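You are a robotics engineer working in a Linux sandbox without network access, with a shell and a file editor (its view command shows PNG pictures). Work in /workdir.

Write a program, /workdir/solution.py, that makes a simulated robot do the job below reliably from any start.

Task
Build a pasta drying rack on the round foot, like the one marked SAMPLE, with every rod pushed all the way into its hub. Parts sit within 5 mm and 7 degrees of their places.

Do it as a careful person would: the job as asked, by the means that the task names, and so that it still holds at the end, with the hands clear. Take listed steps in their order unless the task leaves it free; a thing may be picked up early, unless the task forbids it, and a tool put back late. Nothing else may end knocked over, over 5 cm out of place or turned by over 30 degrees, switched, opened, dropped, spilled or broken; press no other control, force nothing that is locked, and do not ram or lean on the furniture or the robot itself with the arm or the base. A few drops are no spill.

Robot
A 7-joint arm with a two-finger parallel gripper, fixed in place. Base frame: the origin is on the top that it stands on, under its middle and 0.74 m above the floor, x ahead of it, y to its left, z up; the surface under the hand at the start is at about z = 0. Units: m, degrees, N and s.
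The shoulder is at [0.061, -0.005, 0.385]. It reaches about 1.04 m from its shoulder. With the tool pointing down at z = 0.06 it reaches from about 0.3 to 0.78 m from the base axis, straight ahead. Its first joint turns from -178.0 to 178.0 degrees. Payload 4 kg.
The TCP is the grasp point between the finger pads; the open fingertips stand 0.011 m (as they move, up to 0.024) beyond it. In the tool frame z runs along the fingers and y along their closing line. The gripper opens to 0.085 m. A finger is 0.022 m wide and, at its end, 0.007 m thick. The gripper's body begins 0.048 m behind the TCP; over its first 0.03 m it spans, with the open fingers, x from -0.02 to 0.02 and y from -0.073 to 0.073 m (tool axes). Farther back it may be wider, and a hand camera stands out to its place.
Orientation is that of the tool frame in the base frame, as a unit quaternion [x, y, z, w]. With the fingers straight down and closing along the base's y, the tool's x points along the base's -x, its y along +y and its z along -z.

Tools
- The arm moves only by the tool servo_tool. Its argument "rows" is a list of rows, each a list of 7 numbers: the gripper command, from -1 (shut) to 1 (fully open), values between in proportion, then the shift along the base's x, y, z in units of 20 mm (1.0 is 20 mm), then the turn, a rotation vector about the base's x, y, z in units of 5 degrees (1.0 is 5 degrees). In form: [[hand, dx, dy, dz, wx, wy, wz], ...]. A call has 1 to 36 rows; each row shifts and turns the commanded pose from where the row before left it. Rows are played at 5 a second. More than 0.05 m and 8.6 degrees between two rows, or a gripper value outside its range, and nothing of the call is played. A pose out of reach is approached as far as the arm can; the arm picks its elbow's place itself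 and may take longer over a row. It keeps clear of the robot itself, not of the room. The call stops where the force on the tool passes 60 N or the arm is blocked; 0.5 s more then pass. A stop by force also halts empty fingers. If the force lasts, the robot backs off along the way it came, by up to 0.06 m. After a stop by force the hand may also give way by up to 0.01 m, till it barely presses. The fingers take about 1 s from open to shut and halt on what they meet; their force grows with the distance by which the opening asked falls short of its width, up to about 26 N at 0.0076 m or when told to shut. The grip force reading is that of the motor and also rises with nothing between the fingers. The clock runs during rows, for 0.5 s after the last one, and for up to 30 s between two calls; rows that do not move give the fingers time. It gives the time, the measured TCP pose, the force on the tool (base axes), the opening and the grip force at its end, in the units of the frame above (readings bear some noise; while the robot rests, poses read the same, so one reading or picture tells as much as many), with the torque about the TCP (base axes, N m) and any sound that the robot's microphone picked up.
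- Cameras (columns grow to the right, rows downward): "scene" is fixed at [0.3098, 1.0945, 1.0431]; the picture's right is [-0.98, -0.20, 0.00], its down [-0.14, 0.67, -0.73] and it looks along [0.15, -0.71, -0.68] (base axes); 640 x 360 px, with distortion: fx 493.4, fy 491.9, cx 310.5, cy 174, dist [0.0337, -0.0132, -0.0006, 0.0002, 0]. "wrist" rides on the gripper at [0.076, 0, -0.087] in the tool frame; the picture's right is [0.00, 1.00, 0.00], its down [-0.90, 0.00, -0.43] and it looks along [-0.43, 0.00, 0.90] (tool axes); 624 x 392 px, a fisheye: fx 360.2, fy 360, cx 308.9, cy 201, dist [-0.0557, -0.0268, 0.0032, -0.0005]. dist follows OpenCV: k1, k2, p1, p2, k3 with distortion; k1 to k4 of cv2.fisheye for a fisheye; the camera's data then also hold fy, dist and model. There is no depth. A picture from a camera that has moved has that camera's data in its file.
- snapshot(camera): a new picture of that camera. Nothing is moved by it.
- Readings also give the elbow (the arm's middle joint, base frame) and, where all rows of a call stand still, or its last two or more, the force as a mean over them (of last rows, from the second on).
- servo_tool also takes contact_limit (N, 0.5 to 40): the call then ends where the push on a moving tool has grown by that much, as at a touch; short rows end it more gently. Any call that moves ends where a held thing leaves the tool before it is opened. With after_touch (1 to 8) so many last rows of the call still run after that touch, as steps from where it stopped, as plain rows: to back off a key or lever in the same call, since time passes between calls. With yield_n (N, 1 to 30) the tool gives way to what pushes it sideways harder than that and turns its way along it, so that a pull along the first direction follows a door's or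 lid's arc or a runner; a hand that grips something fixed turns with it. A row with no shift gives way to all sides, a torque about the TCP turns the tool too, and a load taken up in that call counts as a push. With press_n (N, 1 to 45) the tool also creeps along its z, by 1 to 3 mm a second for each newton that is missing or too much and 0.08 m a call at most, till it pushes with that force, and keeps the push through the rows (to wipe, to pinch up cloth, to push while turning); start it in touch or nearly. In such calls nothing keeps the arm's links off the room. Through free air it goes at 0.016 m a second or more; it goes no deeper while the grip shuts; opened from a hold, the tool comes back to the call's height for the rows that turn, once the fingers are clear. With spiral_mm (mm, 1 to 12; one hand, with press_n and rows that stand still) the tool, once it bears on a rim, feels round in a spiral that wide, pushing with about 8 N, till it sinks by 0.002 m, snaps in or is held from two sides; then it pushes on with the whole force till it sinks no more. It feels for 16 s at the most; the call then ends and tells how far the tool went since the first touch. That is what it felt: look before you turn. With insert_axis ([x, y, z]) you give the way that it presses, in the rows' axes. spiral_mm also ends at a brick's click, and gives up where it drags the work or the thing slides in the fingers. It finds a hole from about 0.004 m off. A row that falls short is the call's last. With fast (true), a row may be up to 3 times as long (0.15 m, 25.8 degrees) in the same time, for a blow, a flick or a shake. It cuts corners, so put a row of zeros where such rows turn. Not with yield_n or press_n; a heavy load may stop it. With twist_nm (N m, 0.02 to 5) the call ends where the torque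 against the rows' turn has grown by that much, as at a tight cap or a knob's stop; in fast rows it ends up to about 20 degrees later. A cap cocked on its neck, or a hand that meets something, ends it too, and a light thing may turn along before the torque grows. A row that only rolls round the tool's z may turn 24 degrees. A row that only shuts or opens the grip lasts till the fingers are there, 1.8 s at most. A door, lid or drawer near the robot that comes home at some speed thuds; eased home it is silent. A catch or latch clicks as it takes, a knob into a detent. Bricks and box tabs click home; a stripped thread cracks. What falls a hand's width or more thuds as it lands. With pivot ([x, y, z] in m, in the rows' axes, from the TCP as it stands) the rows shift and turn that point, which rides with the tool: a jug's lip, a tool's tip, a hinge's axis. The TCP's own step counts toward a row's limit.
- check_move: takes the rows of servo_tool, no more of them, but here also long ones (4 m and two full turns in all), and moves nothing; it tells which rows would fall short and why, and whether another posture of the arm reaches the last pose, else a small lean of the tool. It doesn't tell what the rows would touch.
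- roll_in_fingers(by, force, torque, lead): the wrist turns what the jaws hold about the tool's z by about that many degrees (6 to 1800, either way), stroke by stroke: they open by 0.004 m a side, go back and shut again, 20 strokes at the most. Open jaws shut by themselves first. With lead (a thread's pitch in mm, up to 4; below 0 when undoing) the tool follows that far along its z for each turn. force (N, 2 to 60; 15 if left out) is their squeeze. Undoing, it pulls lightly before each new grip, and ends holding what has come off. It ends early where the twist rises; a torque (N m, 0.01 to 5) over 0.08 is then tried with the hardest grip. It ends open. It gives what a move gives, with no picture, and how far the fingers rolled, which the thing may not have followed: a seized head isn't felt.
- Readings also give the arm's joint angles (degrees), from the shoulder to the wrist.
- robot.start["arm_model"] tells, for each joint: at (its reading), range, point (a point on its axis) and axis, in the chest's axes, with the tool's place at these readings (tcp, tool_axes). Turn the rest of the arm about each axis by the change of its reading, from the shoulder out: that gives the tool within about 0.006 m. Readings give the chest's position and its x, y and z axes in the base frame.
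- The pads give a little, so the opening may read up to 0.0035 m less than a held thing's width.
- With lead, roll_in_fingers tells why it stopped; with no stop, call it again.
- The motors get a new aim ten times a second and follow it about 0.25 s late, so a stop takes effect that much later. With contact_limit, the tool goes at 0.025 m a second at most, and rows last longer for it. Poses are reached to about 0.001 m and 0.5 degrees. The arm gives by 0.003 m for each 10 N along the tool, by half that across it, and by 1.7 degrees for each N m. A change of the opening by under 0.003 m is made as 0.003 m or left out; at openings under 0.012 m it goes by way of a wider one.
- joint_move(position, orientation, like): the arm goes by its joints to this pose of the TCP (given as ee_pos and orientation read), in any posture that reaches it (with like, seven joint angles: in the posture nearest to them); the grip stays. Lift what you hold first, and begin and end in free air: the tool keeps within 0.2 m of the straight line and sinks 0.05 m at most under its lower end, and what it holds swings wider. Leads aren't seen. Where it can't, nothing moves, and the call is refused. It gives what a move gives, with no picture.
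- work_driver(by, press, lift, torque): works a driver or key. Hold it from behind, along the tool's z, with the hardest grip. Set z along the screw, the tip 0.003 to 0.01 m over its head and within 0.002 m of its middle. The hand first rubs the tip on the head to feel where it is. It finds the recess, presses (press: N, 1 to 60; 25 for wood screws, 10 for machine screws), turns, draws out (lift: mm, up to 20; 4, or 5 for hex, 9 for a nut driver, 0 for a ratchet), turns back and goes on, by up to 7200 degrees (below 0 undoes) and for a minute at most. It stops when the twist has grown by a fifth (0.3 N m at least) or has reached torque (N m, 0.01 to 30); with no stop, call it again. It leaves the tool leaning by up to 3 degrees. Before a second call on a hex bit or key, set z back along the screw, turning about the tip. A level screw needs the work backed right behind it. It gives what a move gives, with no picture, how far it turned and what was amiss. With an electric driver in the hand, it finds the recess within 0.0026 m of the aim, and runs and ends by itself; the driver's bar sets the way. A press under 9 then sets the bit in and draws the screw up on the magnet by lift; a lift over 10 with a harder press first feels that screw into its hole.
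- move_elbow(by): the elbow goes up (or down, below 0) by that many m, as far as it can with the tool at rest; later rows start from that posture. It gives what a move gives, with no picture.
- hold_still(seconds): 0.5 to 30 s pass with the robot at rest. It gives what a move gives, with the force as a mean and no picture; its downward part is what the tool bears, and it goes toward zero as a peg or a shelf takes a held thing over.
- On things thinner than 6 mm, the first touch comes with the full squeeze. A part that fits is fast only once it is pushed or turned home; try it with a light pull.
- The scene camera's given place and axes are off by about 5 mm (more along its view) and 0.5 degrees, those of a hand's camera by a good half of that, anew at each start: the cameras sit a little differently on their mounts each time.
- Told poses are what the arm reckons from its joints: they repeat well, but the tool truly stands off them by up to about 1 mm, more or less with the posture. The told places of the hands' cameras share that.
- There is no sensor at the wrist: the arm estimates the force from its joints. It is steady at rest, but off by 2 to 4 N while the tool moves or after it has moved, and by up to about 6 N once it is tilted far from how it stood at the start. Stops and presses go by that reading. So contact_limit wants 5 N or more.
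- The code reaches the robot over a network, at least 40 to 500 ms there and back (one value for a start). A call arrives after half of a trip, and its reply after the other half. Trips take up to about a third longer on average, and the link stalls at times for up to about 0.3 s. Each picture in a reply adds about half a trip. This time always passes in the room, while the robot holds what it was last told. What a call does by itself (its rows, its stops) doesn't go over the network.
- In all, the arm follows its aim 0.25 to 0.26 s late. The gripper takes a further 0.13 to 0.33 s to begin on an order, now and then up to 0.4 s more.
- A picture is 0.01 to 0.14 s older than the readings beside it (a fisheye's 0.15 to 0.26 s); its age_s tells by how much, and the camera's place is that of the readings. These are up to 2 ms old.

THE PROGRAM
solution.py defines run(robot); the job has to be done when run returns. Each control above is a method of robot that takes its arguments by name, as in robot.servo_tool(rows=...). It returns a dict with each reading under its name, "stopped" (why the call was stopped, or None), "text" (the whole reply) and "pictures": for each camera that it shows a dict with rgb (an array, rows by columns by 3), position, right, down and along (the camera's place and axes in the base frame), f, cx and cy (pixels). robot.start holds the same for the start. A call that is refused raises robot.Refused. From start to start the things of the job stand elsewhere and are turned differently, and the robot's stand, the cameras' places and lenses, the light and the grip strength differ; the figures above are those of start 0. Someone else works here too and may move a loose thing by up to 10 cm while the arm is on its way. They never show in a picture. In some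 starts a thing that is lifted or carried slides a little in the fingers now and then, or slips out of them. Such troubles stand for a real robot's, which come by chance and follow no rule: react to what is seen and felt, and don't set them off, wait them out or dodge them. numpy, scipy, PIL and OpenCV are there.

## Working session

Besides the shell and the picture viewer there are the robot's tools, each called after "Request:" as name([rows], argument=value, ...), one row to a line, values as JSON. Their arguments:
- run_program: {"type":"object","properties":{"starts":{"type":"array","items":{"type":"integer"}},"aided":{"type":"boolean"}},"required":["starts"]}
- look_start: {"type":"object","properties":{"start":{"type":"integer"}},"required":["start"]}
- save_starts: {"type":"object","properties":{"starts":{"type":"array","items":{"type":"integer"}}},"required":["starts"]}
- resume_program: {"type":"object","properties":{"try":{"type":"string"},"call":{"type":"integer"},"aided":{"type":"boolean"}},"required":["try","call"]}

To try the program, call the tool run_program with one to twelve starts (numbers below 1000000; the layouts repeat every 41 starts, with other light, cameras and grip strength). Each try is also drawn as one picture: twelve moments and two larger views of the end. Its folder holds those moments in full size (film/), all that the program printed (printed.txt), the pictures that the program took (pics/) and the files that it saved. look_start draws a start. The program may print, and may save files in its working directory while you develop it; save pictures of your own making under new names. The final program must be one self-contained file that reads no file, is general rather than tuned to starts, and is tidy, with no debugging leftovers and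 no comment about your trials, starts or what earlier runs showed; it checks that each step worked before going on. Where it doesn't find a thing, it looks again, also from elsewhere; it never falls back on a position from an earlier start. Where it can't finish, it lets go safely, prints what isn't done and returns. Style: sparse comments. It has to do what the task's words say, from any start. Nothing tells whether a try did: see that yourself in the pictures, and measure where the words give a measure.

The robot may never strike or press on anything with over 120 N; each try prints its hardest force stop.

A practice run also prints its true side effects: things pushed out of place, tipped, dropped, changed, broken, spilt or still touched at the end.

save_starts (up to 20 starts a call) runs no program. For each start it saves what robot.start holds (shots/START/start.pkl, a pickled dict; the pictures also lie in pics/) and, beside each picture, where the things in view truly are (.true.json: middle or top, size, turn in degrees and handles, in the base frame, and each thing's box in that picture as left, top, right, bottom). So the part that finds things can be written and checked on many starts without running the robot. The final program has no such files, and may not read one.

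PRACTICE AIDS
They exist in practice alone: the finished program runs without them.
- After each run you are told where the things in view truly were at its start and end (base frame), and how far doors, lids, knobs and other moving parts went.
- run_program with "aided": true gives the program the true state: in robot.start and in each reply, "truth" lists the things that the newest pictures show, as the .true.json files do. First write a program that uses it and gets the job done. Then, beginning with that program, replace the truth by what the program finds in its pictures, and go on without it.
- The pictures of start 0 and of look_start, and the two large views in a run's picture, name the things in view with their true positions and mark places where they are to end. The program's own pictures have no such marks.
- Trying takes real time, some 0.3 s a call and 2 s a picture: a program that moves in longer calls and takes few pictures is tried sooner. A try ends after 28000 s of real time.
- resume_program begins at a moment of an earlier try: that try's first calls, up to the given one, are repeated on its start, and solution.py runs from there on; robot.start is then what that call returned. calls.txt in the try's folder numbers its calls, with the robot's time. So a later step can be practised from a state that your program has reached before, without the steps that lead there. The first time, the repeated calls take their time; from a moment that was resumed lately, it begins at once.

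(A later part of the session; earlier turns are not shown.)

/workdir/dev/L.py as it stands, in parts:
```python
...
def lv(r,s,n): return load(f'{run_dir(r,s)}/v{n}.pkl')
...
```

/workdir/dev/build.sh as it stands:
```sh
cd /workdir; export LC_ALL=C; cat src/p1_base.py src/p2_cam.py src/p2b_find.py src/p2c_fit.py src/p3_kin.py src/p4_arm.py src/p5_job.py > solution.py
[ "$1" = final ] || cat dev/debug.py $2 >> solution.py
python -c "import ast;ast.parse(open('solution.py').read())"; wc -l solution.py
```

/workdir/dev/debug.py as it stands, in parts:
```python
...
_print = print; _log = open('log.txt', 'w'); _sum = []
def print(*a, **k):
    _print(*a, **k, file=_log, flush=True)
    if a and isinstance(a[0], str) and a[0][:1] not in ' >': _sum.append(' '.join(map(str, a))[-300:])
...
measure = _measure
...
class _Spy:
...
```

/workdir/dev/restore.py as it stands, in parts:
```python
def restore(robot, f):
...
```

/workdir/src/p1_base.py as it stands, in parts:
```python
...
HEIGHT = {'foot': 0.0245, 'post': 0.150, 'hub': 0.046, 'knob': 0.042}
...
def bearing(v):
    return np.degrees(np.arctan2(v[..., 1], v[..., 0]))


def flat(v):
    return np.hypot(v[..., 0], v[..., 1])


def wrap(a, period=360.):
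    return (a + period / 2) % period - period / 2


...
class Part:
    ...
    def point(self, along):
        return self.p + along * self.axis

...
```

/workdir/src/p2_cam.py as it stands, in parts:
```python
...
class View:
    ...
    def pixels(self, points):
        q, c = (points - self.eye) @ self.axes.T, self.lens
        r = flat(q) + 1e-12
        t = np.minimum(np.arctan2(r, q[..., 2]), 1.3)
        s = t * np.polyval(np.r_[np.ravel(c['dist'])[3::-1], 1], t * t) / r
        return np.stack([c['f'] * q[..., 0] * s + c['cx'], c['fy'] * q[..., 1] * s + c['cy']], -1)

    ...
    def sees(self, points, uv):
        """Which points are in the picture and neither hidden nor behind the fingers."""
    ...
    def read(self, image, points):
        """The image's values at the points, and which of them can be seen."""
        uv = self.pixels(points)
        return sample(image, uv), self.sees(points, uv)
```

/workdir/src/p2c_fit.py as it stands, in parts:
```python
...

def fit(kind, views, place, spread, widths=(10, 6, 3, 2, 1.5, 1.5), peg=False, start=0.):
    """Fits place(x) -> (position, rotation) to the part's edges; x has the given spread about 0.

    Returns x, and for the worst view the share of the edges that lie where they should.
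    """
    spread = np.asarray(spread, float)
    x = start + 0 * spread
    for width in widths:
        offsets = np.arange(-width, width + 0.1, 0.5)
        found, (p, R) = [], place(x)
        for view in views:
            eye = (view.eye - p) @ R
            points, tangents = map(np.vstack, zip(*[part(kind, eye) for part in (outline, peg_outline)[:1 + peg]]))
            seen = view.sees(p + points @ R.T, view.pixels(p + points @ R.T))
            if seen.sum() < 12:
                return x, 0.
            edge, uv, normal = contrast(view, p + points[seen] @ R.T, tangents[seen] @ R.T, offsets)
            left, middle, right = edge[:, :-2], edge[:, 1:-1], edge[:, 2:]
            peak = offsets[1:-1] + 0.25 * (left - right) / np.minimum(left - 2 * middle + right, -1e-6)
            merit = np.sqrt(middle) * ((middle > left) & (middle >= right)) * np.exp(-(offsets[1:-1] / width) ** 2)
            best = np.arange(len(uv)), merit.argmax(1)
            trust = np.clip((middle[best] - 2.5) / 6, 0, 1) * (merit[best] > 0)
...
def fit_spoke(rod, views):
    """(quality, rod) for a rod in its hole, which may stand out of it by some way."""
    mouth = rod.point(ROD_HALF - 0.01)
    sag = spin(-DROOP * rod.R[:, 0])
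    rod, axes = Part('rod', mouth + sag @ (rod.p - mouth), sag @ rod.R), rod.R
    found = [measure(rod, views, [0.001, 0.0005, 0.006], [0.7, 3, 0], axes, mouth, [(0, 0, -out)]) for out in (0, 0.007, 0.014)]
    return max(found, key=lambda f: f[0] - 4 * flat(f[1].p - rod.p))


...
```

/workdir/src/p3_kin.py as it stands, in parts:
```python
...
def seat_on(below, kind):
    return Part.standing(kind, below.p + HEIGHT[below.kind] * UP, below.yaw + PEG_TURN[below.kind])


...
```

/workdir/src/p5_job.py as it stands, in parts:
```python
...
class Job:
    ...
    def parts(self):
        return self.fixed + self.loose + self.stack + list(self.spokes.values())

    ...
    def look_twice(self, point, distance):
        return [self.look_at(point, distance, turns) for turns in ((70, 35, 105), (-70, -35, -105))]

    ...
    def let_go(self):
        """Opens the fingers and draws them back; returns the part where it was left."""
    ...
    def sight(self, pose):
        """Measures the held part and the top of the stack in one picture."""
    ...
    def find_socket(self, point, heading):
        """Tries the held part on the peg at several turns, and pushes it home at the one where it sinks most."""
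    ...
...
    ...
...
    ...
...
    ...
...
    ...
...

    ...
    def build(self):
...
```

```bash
            self.line(np.r_[arm.pose[:2], max(arm.pose[2], pose_at(0)[2] + 0.019), arm.pose[3:]])

        def peck(turn):
            pose = pose_at(turn)
            rise()
            self.line(np.r_[pose[:2], arm.pose[2], pose[3:]], 0.015)
            self.line(moved(pose, 0.018 * UP), 0.012, rest=1)
            self.line(moved(pose, -0.002 * UP), 0.0015, rest=1, contact_limit=13)
            return arm.p[2] - pose[2]

        heights = {}
        for turn in range(-44, 47, 4) if self.held.kind == 'knob' else (0, 4, -4, 8, -8):
            heights[turn] = peck(turn)
            if heights[turn] < 0.0105:
                break
        best = min(heights, key=heights.get)
        if 0.002 < heights[best] < max(0.0105, np.median(list(heights.values())) - 0.001):
            if best != turn:
                peck(best)
            self.line(moved(pose_at(best), -0.01 * UP), 0.0015, rest=1, contact_limit=32)
            self.feel(self.look())
        if self.carried().p[2] < point[2] + 0.008:
            return True
        rise()
        return False

    def straighten(self):
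        """With the newest part still held, takes the lean and twist out of the stack."""
        arm, part, twist = self.arm, self.carried(), 0.
        if part.kind == 'knob':
            view = self.look()
            rods = [rod for (level, _), rod in self.spokes.items() if level == len(self.stack) - 1]
            turns = [wrap(bearing(found.axis) - bearing(rod.axis)) for rod in rods
                     for quality, found in [fit_spoke(rod, [view])] if quality > 0.5]
            twist = np.clip(np.median(turns or [0]), -6, 6)
        lean = at(self.stack[0].p - part.p, 0)
        lean *= np.clip(1 - 0.001 / (flat(lean) + 1e-9), 0, 0.005 / (flat(lean) + 1e-9))
        self.line(placings(self.held, part.p + lean + 0.0005 * UP, [arm.pose[3:] - [twist, 0, 0]])[0], 0.002, rest=1)

    def check_seat(self, part):
        """Looks whether a part sits on the top peg, and presses it home if it is only part of the way."""
        seat = seat_on(self.stack[-1], part.kind)
        for press in range(3):
            starts = [(0, 0, z) for z in (0, 0.007, PEG_H)]
            quality, found = measure(Part(part.kind, at(part.p, seat.p[2])), [self.look()], [0.001, 0.001, 0.004], [0, 0, 0], starts=starts)
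            height = found.p[2] - seat.p[2]
            if quality < 0.45:
                self.lost.append(part)
                return False
            if height < 0.0025 or height > 0.009 or press == 2:
                break
            self.press_down(found)
        if height > 0.0045:
            self.loose.append(found)
            return False
        yaw = seat.yaw + wrap(part.yaw - seat.yaw, 90) / 2 * (part.kind != 'knob')
        self.stack.append(Part.standing(part.kind, at(part.p, seat.p[2]), yaw))
        return True

    def press_down(self, part):
        """Presses on a part's top with the shut fingers, and comes back."""
        arm, back = self.arm, self.arm.pose
        top = part.point(HEIGHT[part.kind] + PEG_H * (part.kind in PEG_TURN))
        poses = backed(poses_at(top, grid([back[3]], PITCHES, [0])), tip_depth(0))
        pose = poses[np.argmin(self.seat_costs(poses, self.room(), 0.) + 4 * lean_cost(poses))]
        arm.grip(0.006)
        self.line(moved(pose, 0.03 * UP))
        self.line(moved(pose, 0.008 * UP), 0.01)
        self.line(moved(pose, -0.025 * UP), 0.0015, rest=1, contact_limit=40)
        self.line(moved(pose, 0.03 * UP), 0.01)
        arm.opening = 0.07
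        self.line(back, rest=4)

    # ------------------------------------------------------------ the rods

    def add_rod(self, level, hole):
        hub, rolls = self.stack[level], np.arange(-40, 41, 10)
        home = spoke(hub, hole)
        started = [rod for rod in self.of_kind('rod') if np.linalg.norm(rod.p - home.p) < 0.025]
        room = self.room(started)
        by_pitch = entry_costs(home, grid(PITCHES, rolls), room).reshape(len(PITCHES), -1).min(1)

        def costs(rod, angles):
            return by_pitch[np.searchsorted(PITCHES, angles[:, 1])]

        def rating(rod):
            angles = grasp_angles(rod)
            cost = min((self.pick_costs(rod, angles) + costs(rod, angles)).min(), 99)
            return cost / 4 + 12 * flat(rod.p - hub.p) - 9 * (not rod.cradled and self.setbacks < 3) + 3 * self.variety(1)[0]

        def pose_at(out, up=0., side=0.):
            rod = spoke(hub, hole)
            point = rod.point(-out) + up * UP + side * rod.R[:, 0]
            return placings(self.held, point, [[bearing(rod.axis), level_pitch(self.held), roll]])[0]

        if started:
            self.pick(started[0], lambda angles: np.where(toward(angles[:, 0]) @ home.axis > 0, 0, np.inf))
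            roll = self.arm.pose[5]
            self.feel(self.look())
            self.line(pose_at(0.013), 0.002)
        else:
            self.fetch(min(self.of_kind('rod') or [self.seek('rod')], key=rating), costs)
            cost = entry_costs(home, grid([level_pitch(self.held)], rolls), room)
            if np.isinf(cost.min()):
                raise Trouble('the rod sits badly in the fingers')
            roll = rolls[cost.argmin()]
            self.enter_hole(hub, pose_at)
        self.push_home(hub, pose_at)
        self.let_go()
        self.spokes[level, hole] = spoke(hub, hole)
        if not self.check_spoke((level, hole), [self.look()], 0.004):
            raise Trouble('a rod did not stay in its hole')

    def enter_hole(self, hub, pose_at):
        """Leans the rod's tip on the hub under the hole and slides it up till the hub slips over it."""
        for side in (0, 0, 0.002, -0.002):
            self.sight(pose_at(*SIGHT))
            self.line(pose_at(0.034, SIGHT[1] - 0.01))
            self.line(pose_at(0.028, -0.003, side), 0.015, rest=2)
            way = [(out, -3) for out in (24, 20, 17, 15)] + [(15, up) for up in np.arange(-2.5, 3.1, 0.5)] + [(14, 1.5), (13, 0)]
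            self.trace([pose_at(out / 1000, up / 1000, side) for out, up in way])
            if self.tip_gap(hub) < 0.0165:
                return
            self.line(pose_at(0.04, 0, side), 0.004)
            self.line(pose_at(0.04, SIGHT[1] - 0.01))
        raise Trouble('a rod did not go into its hole')

    def push_home(self, hub, pose_at):
        """Pushes the rod to the end of its hole, rocking it up and down so that it does not bind."""
        out, end = 0.013, -0.002
        for rock in (0.001, 0.002, 0.003):
            outs = np.r_[np.linspace(out, end, 13)[1:], np.full(4, end)]
            self.trace([pose_at(o, rock * np.sin(np.pi / 4 * (k + 1))) for k, o in enumerate(outs)])
            gap = self.tip_gap(hub)
            if gap < 0.002:
                break
            out, end = end, end - 0.002
        if gap > 0.0035:
            self.line(pose_at(0.045), 0.003)
            raise Trouble('a rod did not go all the way in')
        self.line(pose_at(-0.0005), 0.002, rest=1)

    def tip_gap(self, hub):
        """How far the held rod's tip is from the end of its hole, going by where the hub is seen."""
        view = self.look()
        rod = self.held.carried_to(view.p, view.R)
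        starts = [(0, 0, z) for z in (0, 0.003, 0.006, 0.009, -0.003)] + [(x, 0, 0.004) for x in (-0.003, 0.003)]
        axes = Part.lying('rod', rod.p, bearing(rod.axis)).R
        quality, found = measure(hub, [view], [0.005, 0, 0.01], [0, 0, 0], axes, starts=starts)
        return (found.p - rod.point(ROD_HALF)) @ axes[:, 2] - HOLE_END if quality > 0.3 else np.inf

    def check_spoke(self, key, views, tolerance):
        """Tells whether a rod is in place; if not, it counts as loose or lost again."""
        home = spoke(self.stack[key[0]], key[1])
        wood, seen = np.array([view.read(view.wood, home.point(np.linspace(-0.07, 0.03, 20)[:, None]) - 0.004 * UP) for view in views]).swapaxes(0, 1)
        quality, rod = fit_spoke(home, views)
        if quality > 0.55 and (home.p - rod.p) @ home.axis > tolerance:
            self.loose.append(rod)
        elif quality < 0.4 and ((1 - wood) * seen).sum() > 0.35 * seen.sum() + 1:
            self.lost.append(home)
        else:
            return True
        del self.spokes[key]
        return False

    # ------------------------------------------------------------ checking and recovering

    def check_rack(self):
        """Looks whether the rack stands where it did, with all its rods in."""
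        foot, top = self.stack[0], self.stack[-1]
        views = self.look_twice(top.point(HEIGHT[top.kind]), 0.16)
        if not self.refresh_top(views):
            places = find_standing('foot', views, 3, self.taken(foot), (foot.p, 0.13))
            quality, found = max((fit_standing(top.kind, views, at(spot, top.p[2])) for _, spot in places),
                                 key=lambda f: f[0], default=(0, None))
            if quality < 0.45:
                raise Trouble('the rack was not found again')
            turn, pivot = spin(UP * wrap(found.yaw - top.yaw, 90) * (top.kind != 'knob')), top.p
            for part in self.stack + list(self.spokes.values()):
                part.p, part.R = found.p + turn @ (part.p - pivot), turn @ part.R
        for key in list(self.spokes):
            self.check_spoke(key, views, 0.0045)

    def retrieve(self, part):
        """Finds a lost part again: on the rack, if it was lost there, or else on the table."""
        level, hole = self.pending()[0]
        if hole is not None and np.linalg.norm(part.p - spoke(self.stack[level], hole).p) < 0.022:
            self.spokes[level, hole] = spoke(self.stack[level], hole)
            self.check_spoke((level, hole), self.look_twice(part.p, 0.14), 0.003)
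        elif hole is None and level and np.linalg.norm(part.p - seat_on(self.stack[-1], part.kind).p) < 0.022:
            self.look_at(part.point(HEIGHT[part.kind]), 0.1)
            self.check_seat(part)
        else:
            self.seek(part.kind, part.middle)
            return
        for missing in self.lost:
            missing.p = at(missing.p, 0)

    def free_hand(self):
        arm = self.arm
        self.look()
        if self.held:
            self.set_down(self.parking(self.carried()))
        else:
            arm.grip(min(gape(self.span), 0.085))
            if self.room().check(arm.pose[None], self.hand())[0][0] < 0.02:
                self.line(backed(arm.pose, 0.05), 0.012)

    def recover(self):
        self.free_hand()
        if self.stack:
            self.check_rack()
        while self.lost:
            self.retrieve(self.lost.pop())

    def attempt(self, step):
        for self.setbacks in range(8):
            try:
                if self.setbacks:
                    self.recover()
                return step()
            except (Trouble, self.robot.Refused) as trouble:
                print(f'Setback: {trouble}.')
        raise Trouble('too many setbacks')

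    def pending(self):
        """What is left to do, in order, as (level, hole); without a hole it is the level's own part."""
        steps = [(level, hole) for level, kind in enumerate(ORDER) for hole in (None, 0, 2, 1, 3)[:5 if kind == 'hub' else 1]]
        return [(level, hole) for level, hole in steps if (level >= len(self.stack) if hole is None else (level, hole) not in self.spokes)]

    def advance(self):
        for level, hole in self.pending()[:1]:
            if hole is None:
                self.add_part(ORDER[level])
            else:
                self.add_rod(level, hole)

    def build(self):
        for step in (self.survey, self.take_stock, self.place_foot, self.clear_site):
            self.attempt(step)
        for _ in range(40):
            self.attempt(self.advance if self.pending() else self.check_rack)
            if self.checked and not self.pending():
                return


def run(robot):
    job = Job(robot)
    try:
        job.build()
    except Trouble as trouble:
        print(f'Giving up: {trouble}.')
        with contextlib.suppress(Trouble, robot.Refused):
            job.free_hand()
    left = [ORDER[level] if hole is None else f'a rod of hub {level - 1}' for level, hole in job.pending()]
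    print(f'Not in place: {", ".join(left)}.' if left else 'The rack is built.')
EOF
python - <<'EOF'
f='/workdir/src/p5_job.py'; s=open(f).read()
s=s.replace('''        for _ in range(40):
            self.attempt(self.advance if self.pending() else self.check_rack)
            if self.checked and not self.pending():
                return
''','''        for _ in range(40):
            if not self.pending():
                self.attempt(self.check_rack)
            if not self.pending():
                return
            self.attempt(self.advance)
''').replace("self.maps, self.ghosts = [], []","self.maps, self.middle = [], 0.")
open(f,'w').write(s)
f='/workdir/src/p1_base.py'; s=open(f).read().replace("import itertools","import contextlib\nimport itertools"); open(f,'w').write(s)
f='/workdir/dev/debug.py'; s=open(f).read()
s=s.replace("for q in getattr(self, g)]","for q in (getattr(self, g) if g != 'spokes' else self.spokes.values())], keys=list(self.spokes), cradled=[q.cradled for q in self.loose], span=self.span, middle=self.middle, call=_T[1]")
s=s.replace("_T = [None]","_T = [None, 0]").replace("'recover', 'check_rack')","'recover', 'check_rack', 'identify', 'press_down', 'retrieve', 'straighten')")
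s=s.replace('''        if n != 'snapshot': return a
        def g(**k):
            o = a(**k); _T[0] = o.get('truth'); return o''','''        if n not in ('snapshot', 'servo_tool', 'move_elbow'): return a
        def g(**k):
            o = a(**k); _T[1] += 1
            if n == 'snapshot': _T[0] = o.get('truth')
            return o''')
s=s.replace('''def _measure(part, views, *a, f=measure, **k):
    q, p = f(part, views, *a, **k)
    if not k.get('peg'):''','''_quiet = [0]
def _hush(name):
    f = globals()[name]
    def g(*a, **k):
        _quiet[0] += 1
        try: r = f(*a, **k)
        finally: _quiet[0] -= 1
        print(f'    {name}', *map(_fmt, a), '->', _fmt(r), (r[1].axis.round(2), ((r[1].p - a[0].p) @ a[0].axis * -1e3).round(1) if name == 'fit_spoke' else '') if r[1] else '')
        return r
    globals()[name] = g
_hush('fit_spoke'); _hush('fit_fallen')
def _measure(part, views, *a, f=measure, **k):
    q, p = f(part, views, *a, **k)
    if not k.get('peg') and not _quiet[0]:''')
open(f,'w').write(s)
EOF
cat > dev/restore.py <<'EOF'

def restore(robot, f):
    import os
    j = Job(robot); d = pickle.load(open(f, 'rb')); j.mount = d['mount']; _J[0] = j
    P = {g: [Part(*q[1:]) for q in d['parts'] if q[0] == g] for g in ('fixed', 'loose', 'stack', 'spokes')}
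    j.fixed, j.loose, j.stack = P['fixed'], P['loose'], P['stack']
    j.spokes = dict(zip(d.get('keys', [(l, h) for l in (2, 3, 4) for h in (0, 2, 1, 3)]), P['spokes']))
    for q, c in zip(j.loose, d.get('cradled', [q.kind == 'rod' for q in j.loose])): q.cradled = c
    j.held = d['held'] and Part(*d['held']); j.middle = d.get('middle', azimuth((j.stack or j.of_kind('foot'))[0].p))
    j.span = d.get('span', j.arm.width)
    for i in range(7):
        e = pickle.load(open(os.path.dirname(f) + f'/v{i}.pkl', 'rb')); j.maps.append(View(e, e['p'], e['R'], e['w'], j.mount))
    return j
EOF
bash dev/build.sh && python -m pyflakes solution.py 2>&1 | head; cat > dev/t20.py <<'EOF'
exec(open('dev/L.py').read())
import re
for s in (10,6):
    txt=open(run_dir(19,s)+'/printed.txt').read()
    N=len(glob.glob(run_dir(19,s)+'/v*.pkl')); print(s,N)
    for n in range(20,N):
        v=lv(19,s,n)
        if v.held is None and v.parts['spokes'] and v.parts['stack'][-1].kind=='hub' and np.linalg.norm(v.p-v.parts['stack'][-1].p)<0.2:
            print(n,[(round(q,2),round((r.p-f.p)@r.axis*1e3,1),round(wrap(bearing(f.axis)-bearing(r.axis)),1),round(np.degrees(f.axis[2]),1)) for r in v.parts['spokes'][-4:] for q,f in [fit_spoke(r,[v])]])
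    v=lv(19,s,N-1); print([(round(q,2),round((r.p-f.p)@r.axis*1e3,1),round(wrap(bearing(f.axis)-bearing(r.axis)),1),round(np.degrees(f.axis[2]),1)) for r in v.parts['spokes'] for q,f in [fit_spoke(r,[v])]])
    print([(t['name'],t.get('yaw')) for t in v.d['truth'][:6]])
EOF
python dev/t20.py 2>&1 | sed 's/np.float64//g'
```

```text
1700 solution.py
python3.13: No module named pyflakes
10 129
61 [((0.63), (-0.4), (-0.5), (2.6)), ((0.76), (-1.4), (0.5), (2.6)), ((0.57), (-0.6), (-0.8), (2.6)), ((0.58), (1.0), (0.3), (2.6))]
99 [((0.69), (0.6), (0.8), (2.7)), ((0.72), (-1.3), (-0.5), (2.6)), ((0.74), (0.2), (-0.3), (2.7)), ((0.58), (-1.2), (-0.3), (2.7))]
[((0.68), (-0.5), (-0.5), (2.7)), ((0.75), (-0.4), (0.8), (2.6)), ((0.48), (-0.6), (-2.7), (2.6)), ((0.28), (1.3), (2.6), (2.6)), ((0.68), (0.4), (0.8), (2.6)), ((0.75), (-1.0), (-0.4), (2.8)), ((0.51), (-0.1), (-0.4), (2.6)), ((0.59), (0.2), (-0.5), (2.6)), ((0.53), (-0.9), (-1.3), (2.6)), ((0.72), (-0.1), (0.2), (2.6)), ((0.76), (-0.3), (-0.4), (2.6)), ((0.82), (2.4), (-0.2), (2.8))]
[('round rack foot', 4.0), ('rack post', 4.0), ('rack hub', -175.0), ('drying rod', -116.0), ('drying rod', 64.0), ('drying rod', 155.0)]
6 128
38 [(0.0, (-0.1), (0.0), (2.6))]
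60 [((0.85), (-0.0), (-0.5), (2.5)), ((0.83), (-0.7), (-1.7), (2.8)), ((0.65), (0.2), (-0.8), (2.6)), ((0.62), (-0.3), (-0.4), (2.6))]
94 [((0.84), (-0.2), (-2.4), (2.5)), ((0.77), (1.1), (0.1), (2.4)), ((0.79), (2.0), (-0.2), (2.6)), ((0.6), (3.7), (-0.1), (2.6))]
[(0.0, (-0.1), (0.0), (2.6)), ((1.0), (-1.0), (-1.5), (2.6)), (0.0, (-0.1), (0.0), (2.6)), ((0.51), (-0.2), (-2.2), (2.6)), (0.0, (-0.1), (0.0), (2.6)), ((0.81), (0.9), (0.3), (2.4)), (0.0, (-0.1), (0.0), (2.6)), ((0.74), (-0.1), (-0.2), (2.8)), ((0.61), (-1.6), (0.1), (2.6)), ((0.77), (2.5), (0.9), (2.3)), ((0.29), (-0.1), (0.8), (2.6)), ((0.77), (1.8), (-0.7), (2.4))]
[('round rack foot', -130.0), ('rack post', -40.0), ('rack hub', 80.0), ('drying rod', -101.0), ('drying rod', 79.0), ('drying rod', -131.0)]
```

```bash
cd /workdir && cat > dev/x.py <<'EOF'
exec(open('/workdir/dev/restore.py').read())
def run(robot):
  try:
    j = restore(_Spy(robot), '/workdir/runs/019_start10/v128.pkl'); a = j.arm
    j.sight(a.pose)
    print('socket', j.find_socket(seat_on(j.stack[-1], 'knob').p, a.pose[3]))
    j.straighten(); print('seat', j.check_seat(j.let_go()))
    j.press_down(j.stack[-1]); k = j.stack.pop(); print('seat', j.check_seat(k))
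    j.build.__func__; j.attempt(j.check_rack); print('pending', j.pending())
  except Exception: print(traceback.format_exc()[-900:])
  _print('\n'.join(_sum))
EOF
bash dev/build.sh dbg dev/x.py
```

```text
1711 solution.py
```

Request:
resume_program(try="019_start10", call=483, aided=true)

```text
start 10: the program ran to its end; ended at 921 s after 96 calls; force stops 0; side effects: none; picture: runs/023_start10/film.png
truly, at the start (base frame, m): round rack foot middle [0.412, 0.032, 0.02], turned 4.0 degrees; rack post middle [0.379, -0.125, 0.083], turned 90.0 degrees; rack hub middle [0.569, 0.001, 0.031], turned -137.0 degrees; drying rod middle [0.504, -0.39, 0.018], turned 69.0 degrees; drying rod middle [0.515, -0.361, 0.018], turned 69.0 degrees; drying rod middle [0.526, -0.332, 0.018], turned 69.0 degrees; drying rod middle [0.537, -0.302, 0.018], turned 69.0 degrees; rack hub middle [0.353, 0.19, 0.031], turned -107.0 degrees; drying rod middle [0.549, -0.272, 0.018], turned 69.0 degrees; drying rod middle [0.56, -0.242, 0.018], turned 69.0 degrees; drying rod middle [0.545, 0.172, 0.018], turned 94.0 degrees; drying rod middle [0.542, 0.204, 0.018], turned 94.0 degrees; rack hub middle [0.276, 0.35, 0.031], turned 57.0 degrees; drying rod middle [0.54, 0.236, 0.018], turned 94.0 degrees; drying rod middle [0.538, 0.268, 0.018], turned 94.0 degrees; drying rod middle [0.536, 0.3, 0.018], turned 94.0 degrees
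truly, at the end (base frame, m): round rack foot middle [0.412, 0.033, 0.02], turned 4.0 degrees; rack post middle [0.412, 0.033, 0.107], turned 4.0 degrees; rack hub middle [0.412, 0.034, 0.205], turned -176.0 degrees; drying rod middle [0.491, -0.006, 0.293], turned -117.0 degrees; drying rod middle [0.333, 0.072, 0.292], turned 65.0 degrees; drying rod middle [0.375, -0.046, 0.292], turned 155.0 degrees; drying rod middle [0.452, 0.112, 0.292], turned -26.0 degrees; rack hub middle [0.413, 0.033, 0.251], turned -145.0 degrees; drying rod middle [0.462, -0.04, 0.246], turned -146.0 degrees; drying rod middle [0.339, -0.016, 0.246], turned 125.0 degrees; drying rod middle [0.5, 0.04, 0.2], turned -85.0 degrees; drying rod middle [0.324, 0.025, 0.2], turned 95.0 degrees; rack hub middle [0.413, 0.034, 0.296], turned -26.0 degrees; drying rod middle [0.409, 0.122, 0.2], turned 1.0 degrees; drying rod middle [0.423, -0.054, 0.2], turned -172.0 degrees; drying rod middle [0.485, 0.084, 0.246], turned -55.0 degrees
socket True
seat True
seat True
pending [(4, 3)]
```

```bash
cd /workdir && cut -c1-170 runs/023_start10/log.txt | tail -52
```

```text
      m [v0] q0.88 hub[412.5  33.7 266.5]y64.0 d[0.3 0.2 0. ] tilt 0.0
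    play False stopped in row 9: the force on the tool changed by miss [ 0.8  0.  16.3] pose [49.9 -0.3  0. ] F [0.3, 3.6, 2.4] [-2.2, 10.0, -9.0, 104.7, 2.1, 65.8, 42.5]
    play False stopped in row 8: the force on the tool changed by miss [-0.1 -0.1 16.3] pose [53.9 -0.3  0. ] F [0.3, 3.2, 1.5] [-2.8, 9.9, -9.4, 104.9, 1.8, 65.6, 46.4]
    play False stopped in row 8: the force on the tool changed by miss [ 0.8  0.1 16.5] pose [57.9 -0.3  0. ] F [0.4, 1.1, 1.8] [-2.9, 9.8, -10.0, 105.0, 2.4, 65.3, 50.1]
    play False stopped in row 8: the force on the tool changed by miss [-0.4  0.2 16.5] pose [61.9 -0.3  0. ] F [0.7, 2.0, 1.4] [-3.5, 10.0, -10.4, 104.8, 2.1, 65.7, 54.4
    play False stopped in row 8: the force on the tool changed by miss [ 0.8  0.1 16.2] pose [65.9 -0.3  0. ] F [-0.1, 2.5, 1.7] [-3.8, 10.0, -10.8, 104.7, 2.4, 65.6, 57.
    play False stopped in row 9: the force on the tool changed by miss [-0.7 -0.1 16.3] pose [69.9 -0.3  0. ] F [0.0, 1.2, 1.9] [-4.2, 9.8, -11.3, 105.0, 2.4, 65.5, 61.9]
    play False stopped in row 9: the force on the tool changed by miss [ 0.   0.  16.3] pose [73.9 -0.3  0. ] F [1.3, 2.6, 0.9] [-4.6, 9.9, -11.8, 104.9, 2.6, 65.4, 65.9]
    play False stopped in row 8: the force on the tool changed by miss [ 0.7  0.  16.1] pose [77.9 -0.3  0. ] F [-0.3, 1.9, 1.1] [-4.9, 10.0, -12.3, 104.8, 2.7, 65.4, 69.
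    play False stopped in row 9: the force on the tool changed by miss [-0.4  0.2 16.3] pose [81.9 -0.3  0. ] F [0.9, 1.7, 1.2] [-5.4, 10.1, -12.8, 104.8, 2.8, 65.7, 73.8
    play False stopped in row 9: the force on the tool changed by miss [ 0.8  0.3 16.1] pose [85.9 -0.3  0. ] F [-0.1, 2.9, 1.0] [-5.7, 10.1, -13.2, 104.8, 2.9, 65.4, 77.
    play False stopped in row 9: the force on the tool changed by miss [ 0.5  0.  16.1] pose [89.9 -0.3  0. ] F [0.5, 4.2, 1.4] [-6.3, 10.0, -13.7, 105.0, 2.8, 65.2, 81.8
    play False stopped in row 9: the force on the tool changed by miss [-0.1 -0.1 16.1] pose [93.9 -0.3  0. ] F [-0.1, 3.3, 2.8] [-6.6, 9.8, -14.2, 105.2, 3.0, 65.0, 85.2
    play False stopped in row 9: the force on the tool changed by miss [ 0.4  0.  15.7] pose [97.9 -0.3  0. ] F [-0.1, 2.6, 0.9] [-6.9, 10.2, -14.7, 104.9, 3.2, 65.4, 88.
    play False stopped in row 9: the force on the tool changed by miss [ 0.6  0.4 15.9] pose [101.9  -0.3   0. ] F [-0.3, 3.2, 1.1] [-7.2, 10.1, -15.2, 105.0, 3.4, 65.1, 
    play False stopped in row 9: the force on the tool changed by miss [-0.   0.1 15.3] pose [105.9  -0.3   0. ] F [1.1, 1.9, 2.2] [-7.9, 10.2, -15.7, 105.0, 3.3, 65.2, 9
    play False stopped in row 10: the force on the tool changed b miss [ 0.1  0.4 15.2] pose [109.9  -0.3   0. ] F [2.0, 3.6, 0.8] [-8.2, 10.2, -16.1, 105.1, 3.4, 65.1, 1
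    play False stopped in row 9: the force on the tool changed by miss [-0.1 -0.3 14.5] pose [113.9  -0.3   0. ] F [0.4, 2.2, -0.4] [-8.7, 10.2, -16.6, 105.2, 3.5, 64.9, 
    play False stopped in row 10: the force on the tool changed b miss [ 0.7 -0.  14.1] pose [117.9  -0.3   0. ] F [-1.6, 1.7, 1.3] [-9.1, 10.6, -17.1, 104.9, 3.7, 65.2, 
    play False stopped in row 12: the force on the tool changed b miss [ 0.1  0.1 10.7] pose [121.9  -0.3   0. ] F [0.1, 2.4, 0.6] [-9.5, 10.4, -17.7, 105.8, 3.9, 64.0, 1
    play True None miss [ 1.4  0.1 10.6] pose [121.9  -0.3   0. ] F [-0.8, 3.0, 22.3] 
      m [v1] q1.00 knob[414.   33.6 313.4]y121.9 ax[-0.006 -0.008  1.   ] d[ 0.  -0.1  0.4] tilt 0.6
      m [v1] q1.00 knob[414.2  33.4 313. ]y121.9 ax[-0.011  0.     1.   ] d[ 0.2 -0.3  0. ] tilt 0.1
  feel v1 -> True knob[-0.1 -0.  32.4]y-0.2 ax[-0.007 -0.001 -1.   ] lp=-0.4
socket True
> straighten t=893
    fit_spoke rod[450.3 112.1 296. ]y-116.0 [v2] -> [0.7868,rod[453.3 110.9 292.9]y-117.7] (array([-0.46, -0.88,  0.05]), np.float64(0.2))
    fit_spoke rod[373.5 -45.7 296. ]y64.0 [v2] -> [0.6415,rod[371.6 -48.3 292.8]y63.7] (array([0.44, 0.9 , 0.05]), np.float64(3.1))
    fit_spoke rod[333.2  71.3 296. ]y-26.0 [v2] -> [0.4767,rod[334.   74.4 292.8]y-27.6] (array([ 0.88, -0.46,  0.05]), np.float64(0.7))
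    fit_spoke rod[491.3  -5.  296. ]y154.0 [v2] -> [0.2059,rod[492.6  -6.  292.8]y153.9] (array([-0.9 ,  0.44,  0.05]), np.float64(1.6))
  let_go -> knob[412.1  33.1 313.9]y122.8 pose=[  0.412   0.034   0.416 122.961  -0.311   0.   ] q=[-10.0, 7.4, -17.8, 97.0, 2.6, 75.9, 114.5]
      m [v3] q0.97 knob[412.2  33.7 314.1]y0.0 d[0.  0.5 1.6] tilt 0.0
seat True
> press_down knob[412.1  33.1 312.5]y94.0 t=900
    play False stopped in row 24: the force on the tool changed b miss [ 4.7  1.  23.1] pose [123.   0.   0.] F [-0.6, 1.9, 5.3] [-10.4, 8.6, -17.6, 103.3, 2.5, 66.7, 114
      m [v4] q0.86 knob[412.2  33.7 312.3]y-0.0 d[ 0.   0.6 -0.2] tilt 0.0
seat True
> check_rack t=913
      m [v5,v6] q0.97 knob[412.3  33.8 312.5]y94.0 d[ 0.2  0.7 -0. ] tilt 0.0
    fit_spoke rod[500.1  40.5 203.5]y-175.5 [v5,v6] -> [0.7518,rod[499.7  40.1 200.2]y-176.0] (array([-1.  , -0.07,  0.05]), np.float64(-0.4))
    fit_spoke rod[324.6  26.7 203.5]y4.5 [v5,v6] -> [0.7626,rod[324.3  25.6 199.6]y5.5] (array([0.99, 0.1 , 0.05]), np.float64(0.3))
    fit_spoke rod[405.4 121.4 203.5]y-85.5 [v5,v6] -> [0.4710,rod[408.5 123.8 200.2]y-88.2] (array([ 0.03, -1.  ,  0.05]), np.float64(2.2))
    fit_spoke rod[419.2 -54.1 203.5]y94.5 [v5,v6] -> [0.7754,rod[422.6 -53.8 199.7]y97.2] (array([-0.12,  0.99,  0.05]), np.float64(-0.1))
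    fit_spoke rod[484.9  83.6 249.5]y-145.6 [v5,v6] -> [0.7541,rod[484.6  84.1 245.8]y-145.2] (array([-0.82, -0.57,  0.05]), np.float64(0.1))
    fit_spoke rod[339.6 -15.8 249.5]y34.4 [v5,v6] -> [0.7698,rod[339.4 -15.5 245.6]y33.9] (array([0.83, 0.56, 0.05]), np.float64(-0.0))
    fit_spoke rod[362.5 106.5 249.5]y-55.6 [v5,v6] -> [0.6232,rod[363.8 105.8 246.5]y-56.1] (array([ 0.56, -0.83,  0.04]), np.float64(-1.3))
    fit_spoke rod[461.9 -38.8 249.5]y124.4 [v5,v6] -> [0.7582,rod[461.1 -39.3 246.2]y123.6] (array([-0.55,  0.83,  0.05]), np.float64(0.0))
    fit_spoke rod[451.  112.8 295.5]y-116.0 [v5,v6] -> [0.7442,rod[452.  111.5 292.2]y-117.0] (array([-0.45, -0.89,  0.05]), np.float64(-0.7))
    fit_spoke rod[373.9 -45.5 295.5]y64.0 [v5,v6] -> [0.8043,rod[374.5 -46.  291.6]y64.7] (array([0.43, 0.9 , 0.05]), np.float64(0.2))
    fit_spoke rod[333.3  72.2 295.5]y-26.0 [v5,v6] -> [0.8633,rod[334.   72.5 292.1]y-26.3] (array([ 0.9 , -0.44,  0.05]), np.float64(-0.4))
    fit_spoke rod[491.6  -4.9 295.5]y154.0 [v5,v6] -> [0.6542,rod[495.7  -8.4 292.2]y153.4] (array([-0.89,  0.45,  0.05]), np.float64(5.2))
pending [(4, 3)]
```

View /workdir/runs/023_start10/film.png

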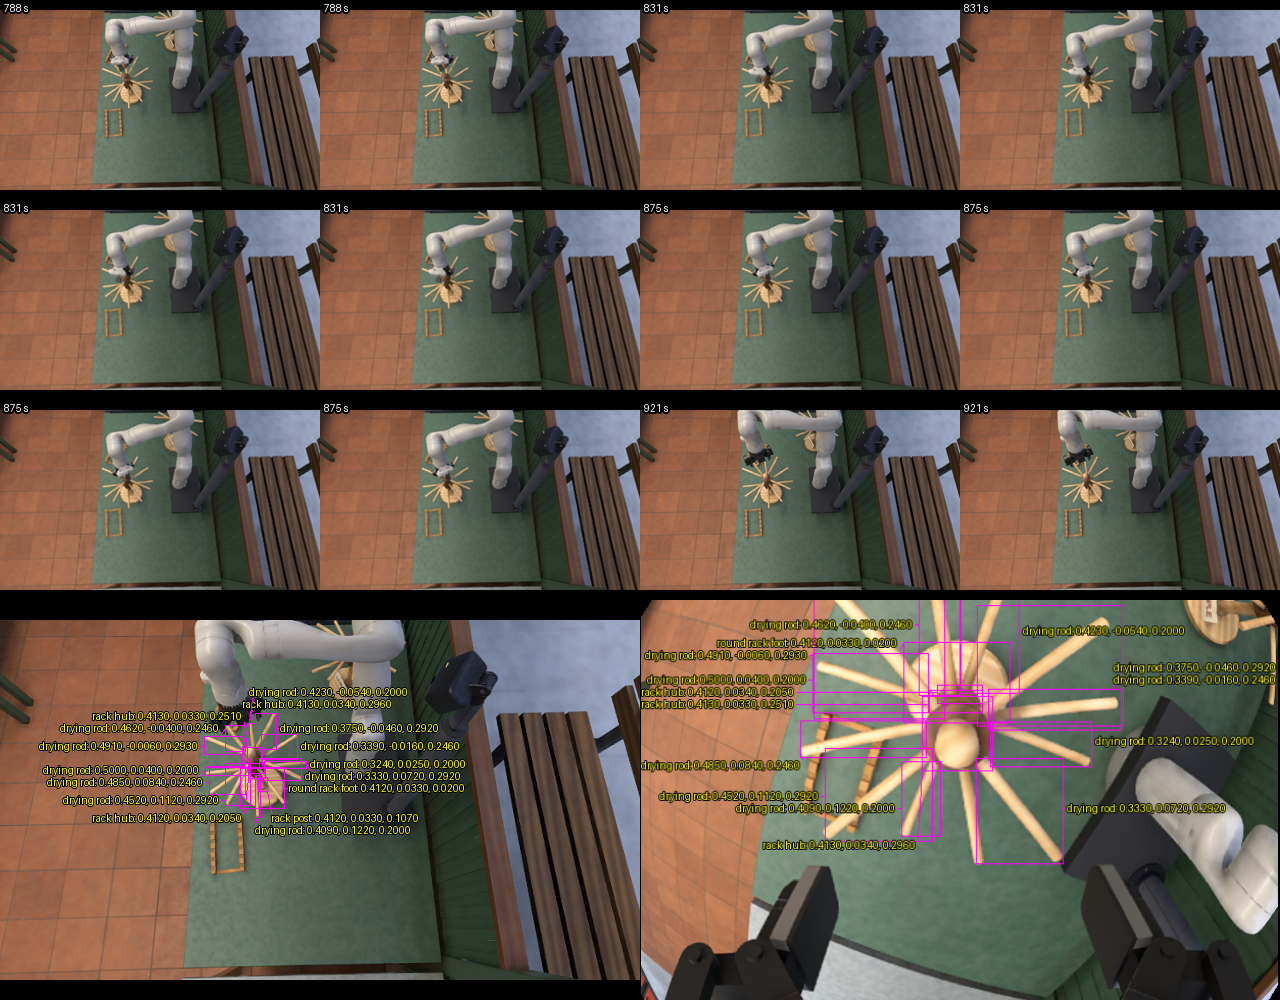

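```bash
cd /workdir && cat > dev/ed.py <<'EOF'
def sub(f, a, b):
    f = '/workdir/' + (f if '/' in f else 'src/' + f + '.py'); s = open(f).read(); assert s.count(a) == 1, (f, s.count(a), a); open(f, 'w').write(s.replace(a, b))
EOF
python - <<'EOF'
exec(open('dev/ed.py').read())
sub('p2c_fit', "peg=False, start=0.):", "peg=False, start=0., upto=np.inf):")
sub('p2c_fit', "seen = view.sees(p + points @ R.T, view.pixels(p + points @ R.T))", "seen = view.sees(p + points @ R.T, view.pixels(p + points @ R.T)) & (points[:, 2] < upto)")
sub('p2c_fit', '''    found = [measure(rod, views, [0.001, 0.0005, 0.006], [0.7, 3, 0], axes, mouth, [(0, 0, -out)]) for out in (0, 0.007, 0.014)]
    return max(found, key=lambda f: f[0] - 4 * flat(f[1].p - rod.p))''', '''    views = [view for view in views if view.read(view.wood, rod.point(np.array([[-0.07], [-0.09]])))[1].all()]
    found = [measure(rod, views, [0.001, 0.0005, 0.006], [0.7, 3, 0], axes, mouth, [(0, 0, -out)], upto=-0.03)
             for out in (0, 0.007, 0.014) if views]
    return max(found, key=lambda f: f[0] - 8 * flat(f[1].p - rod.p), default=(0., rod))''')
sub('p5_job', "((70, 35, 105), (-70, -35, -105))", "((50, 80, 25), (-50, -80, -25))")
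sub('p5_job', "self.look_twice(top.point(HEIGHT[top.kind]), 0.16)", "self.look_twice(top.point(HEIGHT[top.kind]), 0.18)")
sub('p5_job', '''            if height < 0.0025 or height > 0.009 or press == 2:
                break''', '''            if height > 0.009 or press == 2 or height < 0.0025 and (press or part.kind != 'knob'):
                break''')
EOF
cat >> dev/t20.py <<'EOF'
V=[lv(23,10,n) for n in (5,6)]
print([(round(q,2),round((r.p-f.p)@r.axis*1e3,1),round(wrap(bearing(f.axis)-bearing(r.axis)),1)) for r in V[0].parts['spokes'] for q,f in [fit_spoke(r,V)]])
EOF
python dev/t20.py 2>&1 | sed 's/np.float64//g; s/[()]//g'; bash dev/build.sh
```

```text
10 129
61 [0.66, -0.5, -0.4, 2.6, 1.0, -1.4, 0.4, 2.6, 0.0, -0.1, 0.0, 2.6, 0.0, -0.1, 0.0, 2.6]
99 [0.86, 0.6, 1.0, 2.6, 0.9, -1.0, -0.7, 2.7, 0.0, -0.1, 0.0, 2.6, 0.0, -0.1, 0.0, 2.6]
[1.0, -0.5, -0.6, 2.7, 1.0, -0.5, 0.7, 2.6, 0.0, -0.1, 0.0, 2.6, 0.1, -0.1, -1.2, 2.6, 0.0, -0.1, 0.0, 2.6, 1.0, -1.1, -0.5, 2.7, 0.0, -0.1, 0.0, 2.6, 0.93, 0.2, -0.5, 2.6, 0.0, -0.1, 0.0, 2.6, 0.0, -0.1, 0.0, 2.6, 0.0, -0.1, 0.0, 2.6, 1.0, 2.0, -0.2, 2.7]
['round rack foot', 4.0, 'rack post', 4.0, 'rack hub', -175.0, 'drying rod', -116.0, 'drying rod', 64.0, 'drying rod', 155.0]
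6 128
38 [0.0, -0.1, 0.0, 2.6]
60 [1.0, 0.1, -0.4, 2.6, 1.0, -1.0, -1.6, 2.7, 0.0, -0.1, 0.0, 2.6, 0.0, -0.1, 0.0, 2.6]
94 [1.0, -0.1, -2.3, 2.6, 1.0, 1.2, 0.1, 2.5, 0.0, -0.1, 0.0, 2.6, 0.0, -0.1, 0.0, 2.6]
[0.0, -0.1, 0.0, 2.6, 1.0, -1.0, -1.5, 2.6, 0.0, -0.1, 0.0, 2.6, 1.0, -0.2, -2.2, 2.6, 0.0, -0.1, 0.0, 2.6, 0.94, 1.2, 0.2, 2.4, 0.0, -0.1, 0.0, 2.6, 1.0, -0.5, -0.2, 2.7, 0.0, -0.1, 0.0, 2.6, 0.96, 2.2, 0.6, 2.3, 0.0, -0.1, 0.0, 2.6, 0.98, 2.5, -0.7, 2.6]
['round rack foot', -130.0, 'rack post', -40.0, 'rack hub', 80.0, 'drying rod', -101.0, 'drying rod', 79.0, 'drying rod', -131.0]
[0.82, -0.3, -0.4, 1.0, 0.1, 0.9, 0.42, -0.6, 1.5, 1.0, -1.2, 2.8, 1.0, 0.8, 0.3, 1.0, -1.0, -0.3, 0.83, -0.5, -0.7, 1.0, -0.3, -0.5, 1.0, -0.0, -1.2, 1.0, -0.6, 0.8, 1.0, -0.0, -0.7, 1.0, 0.5, -0.8]
1702 solution.py
```

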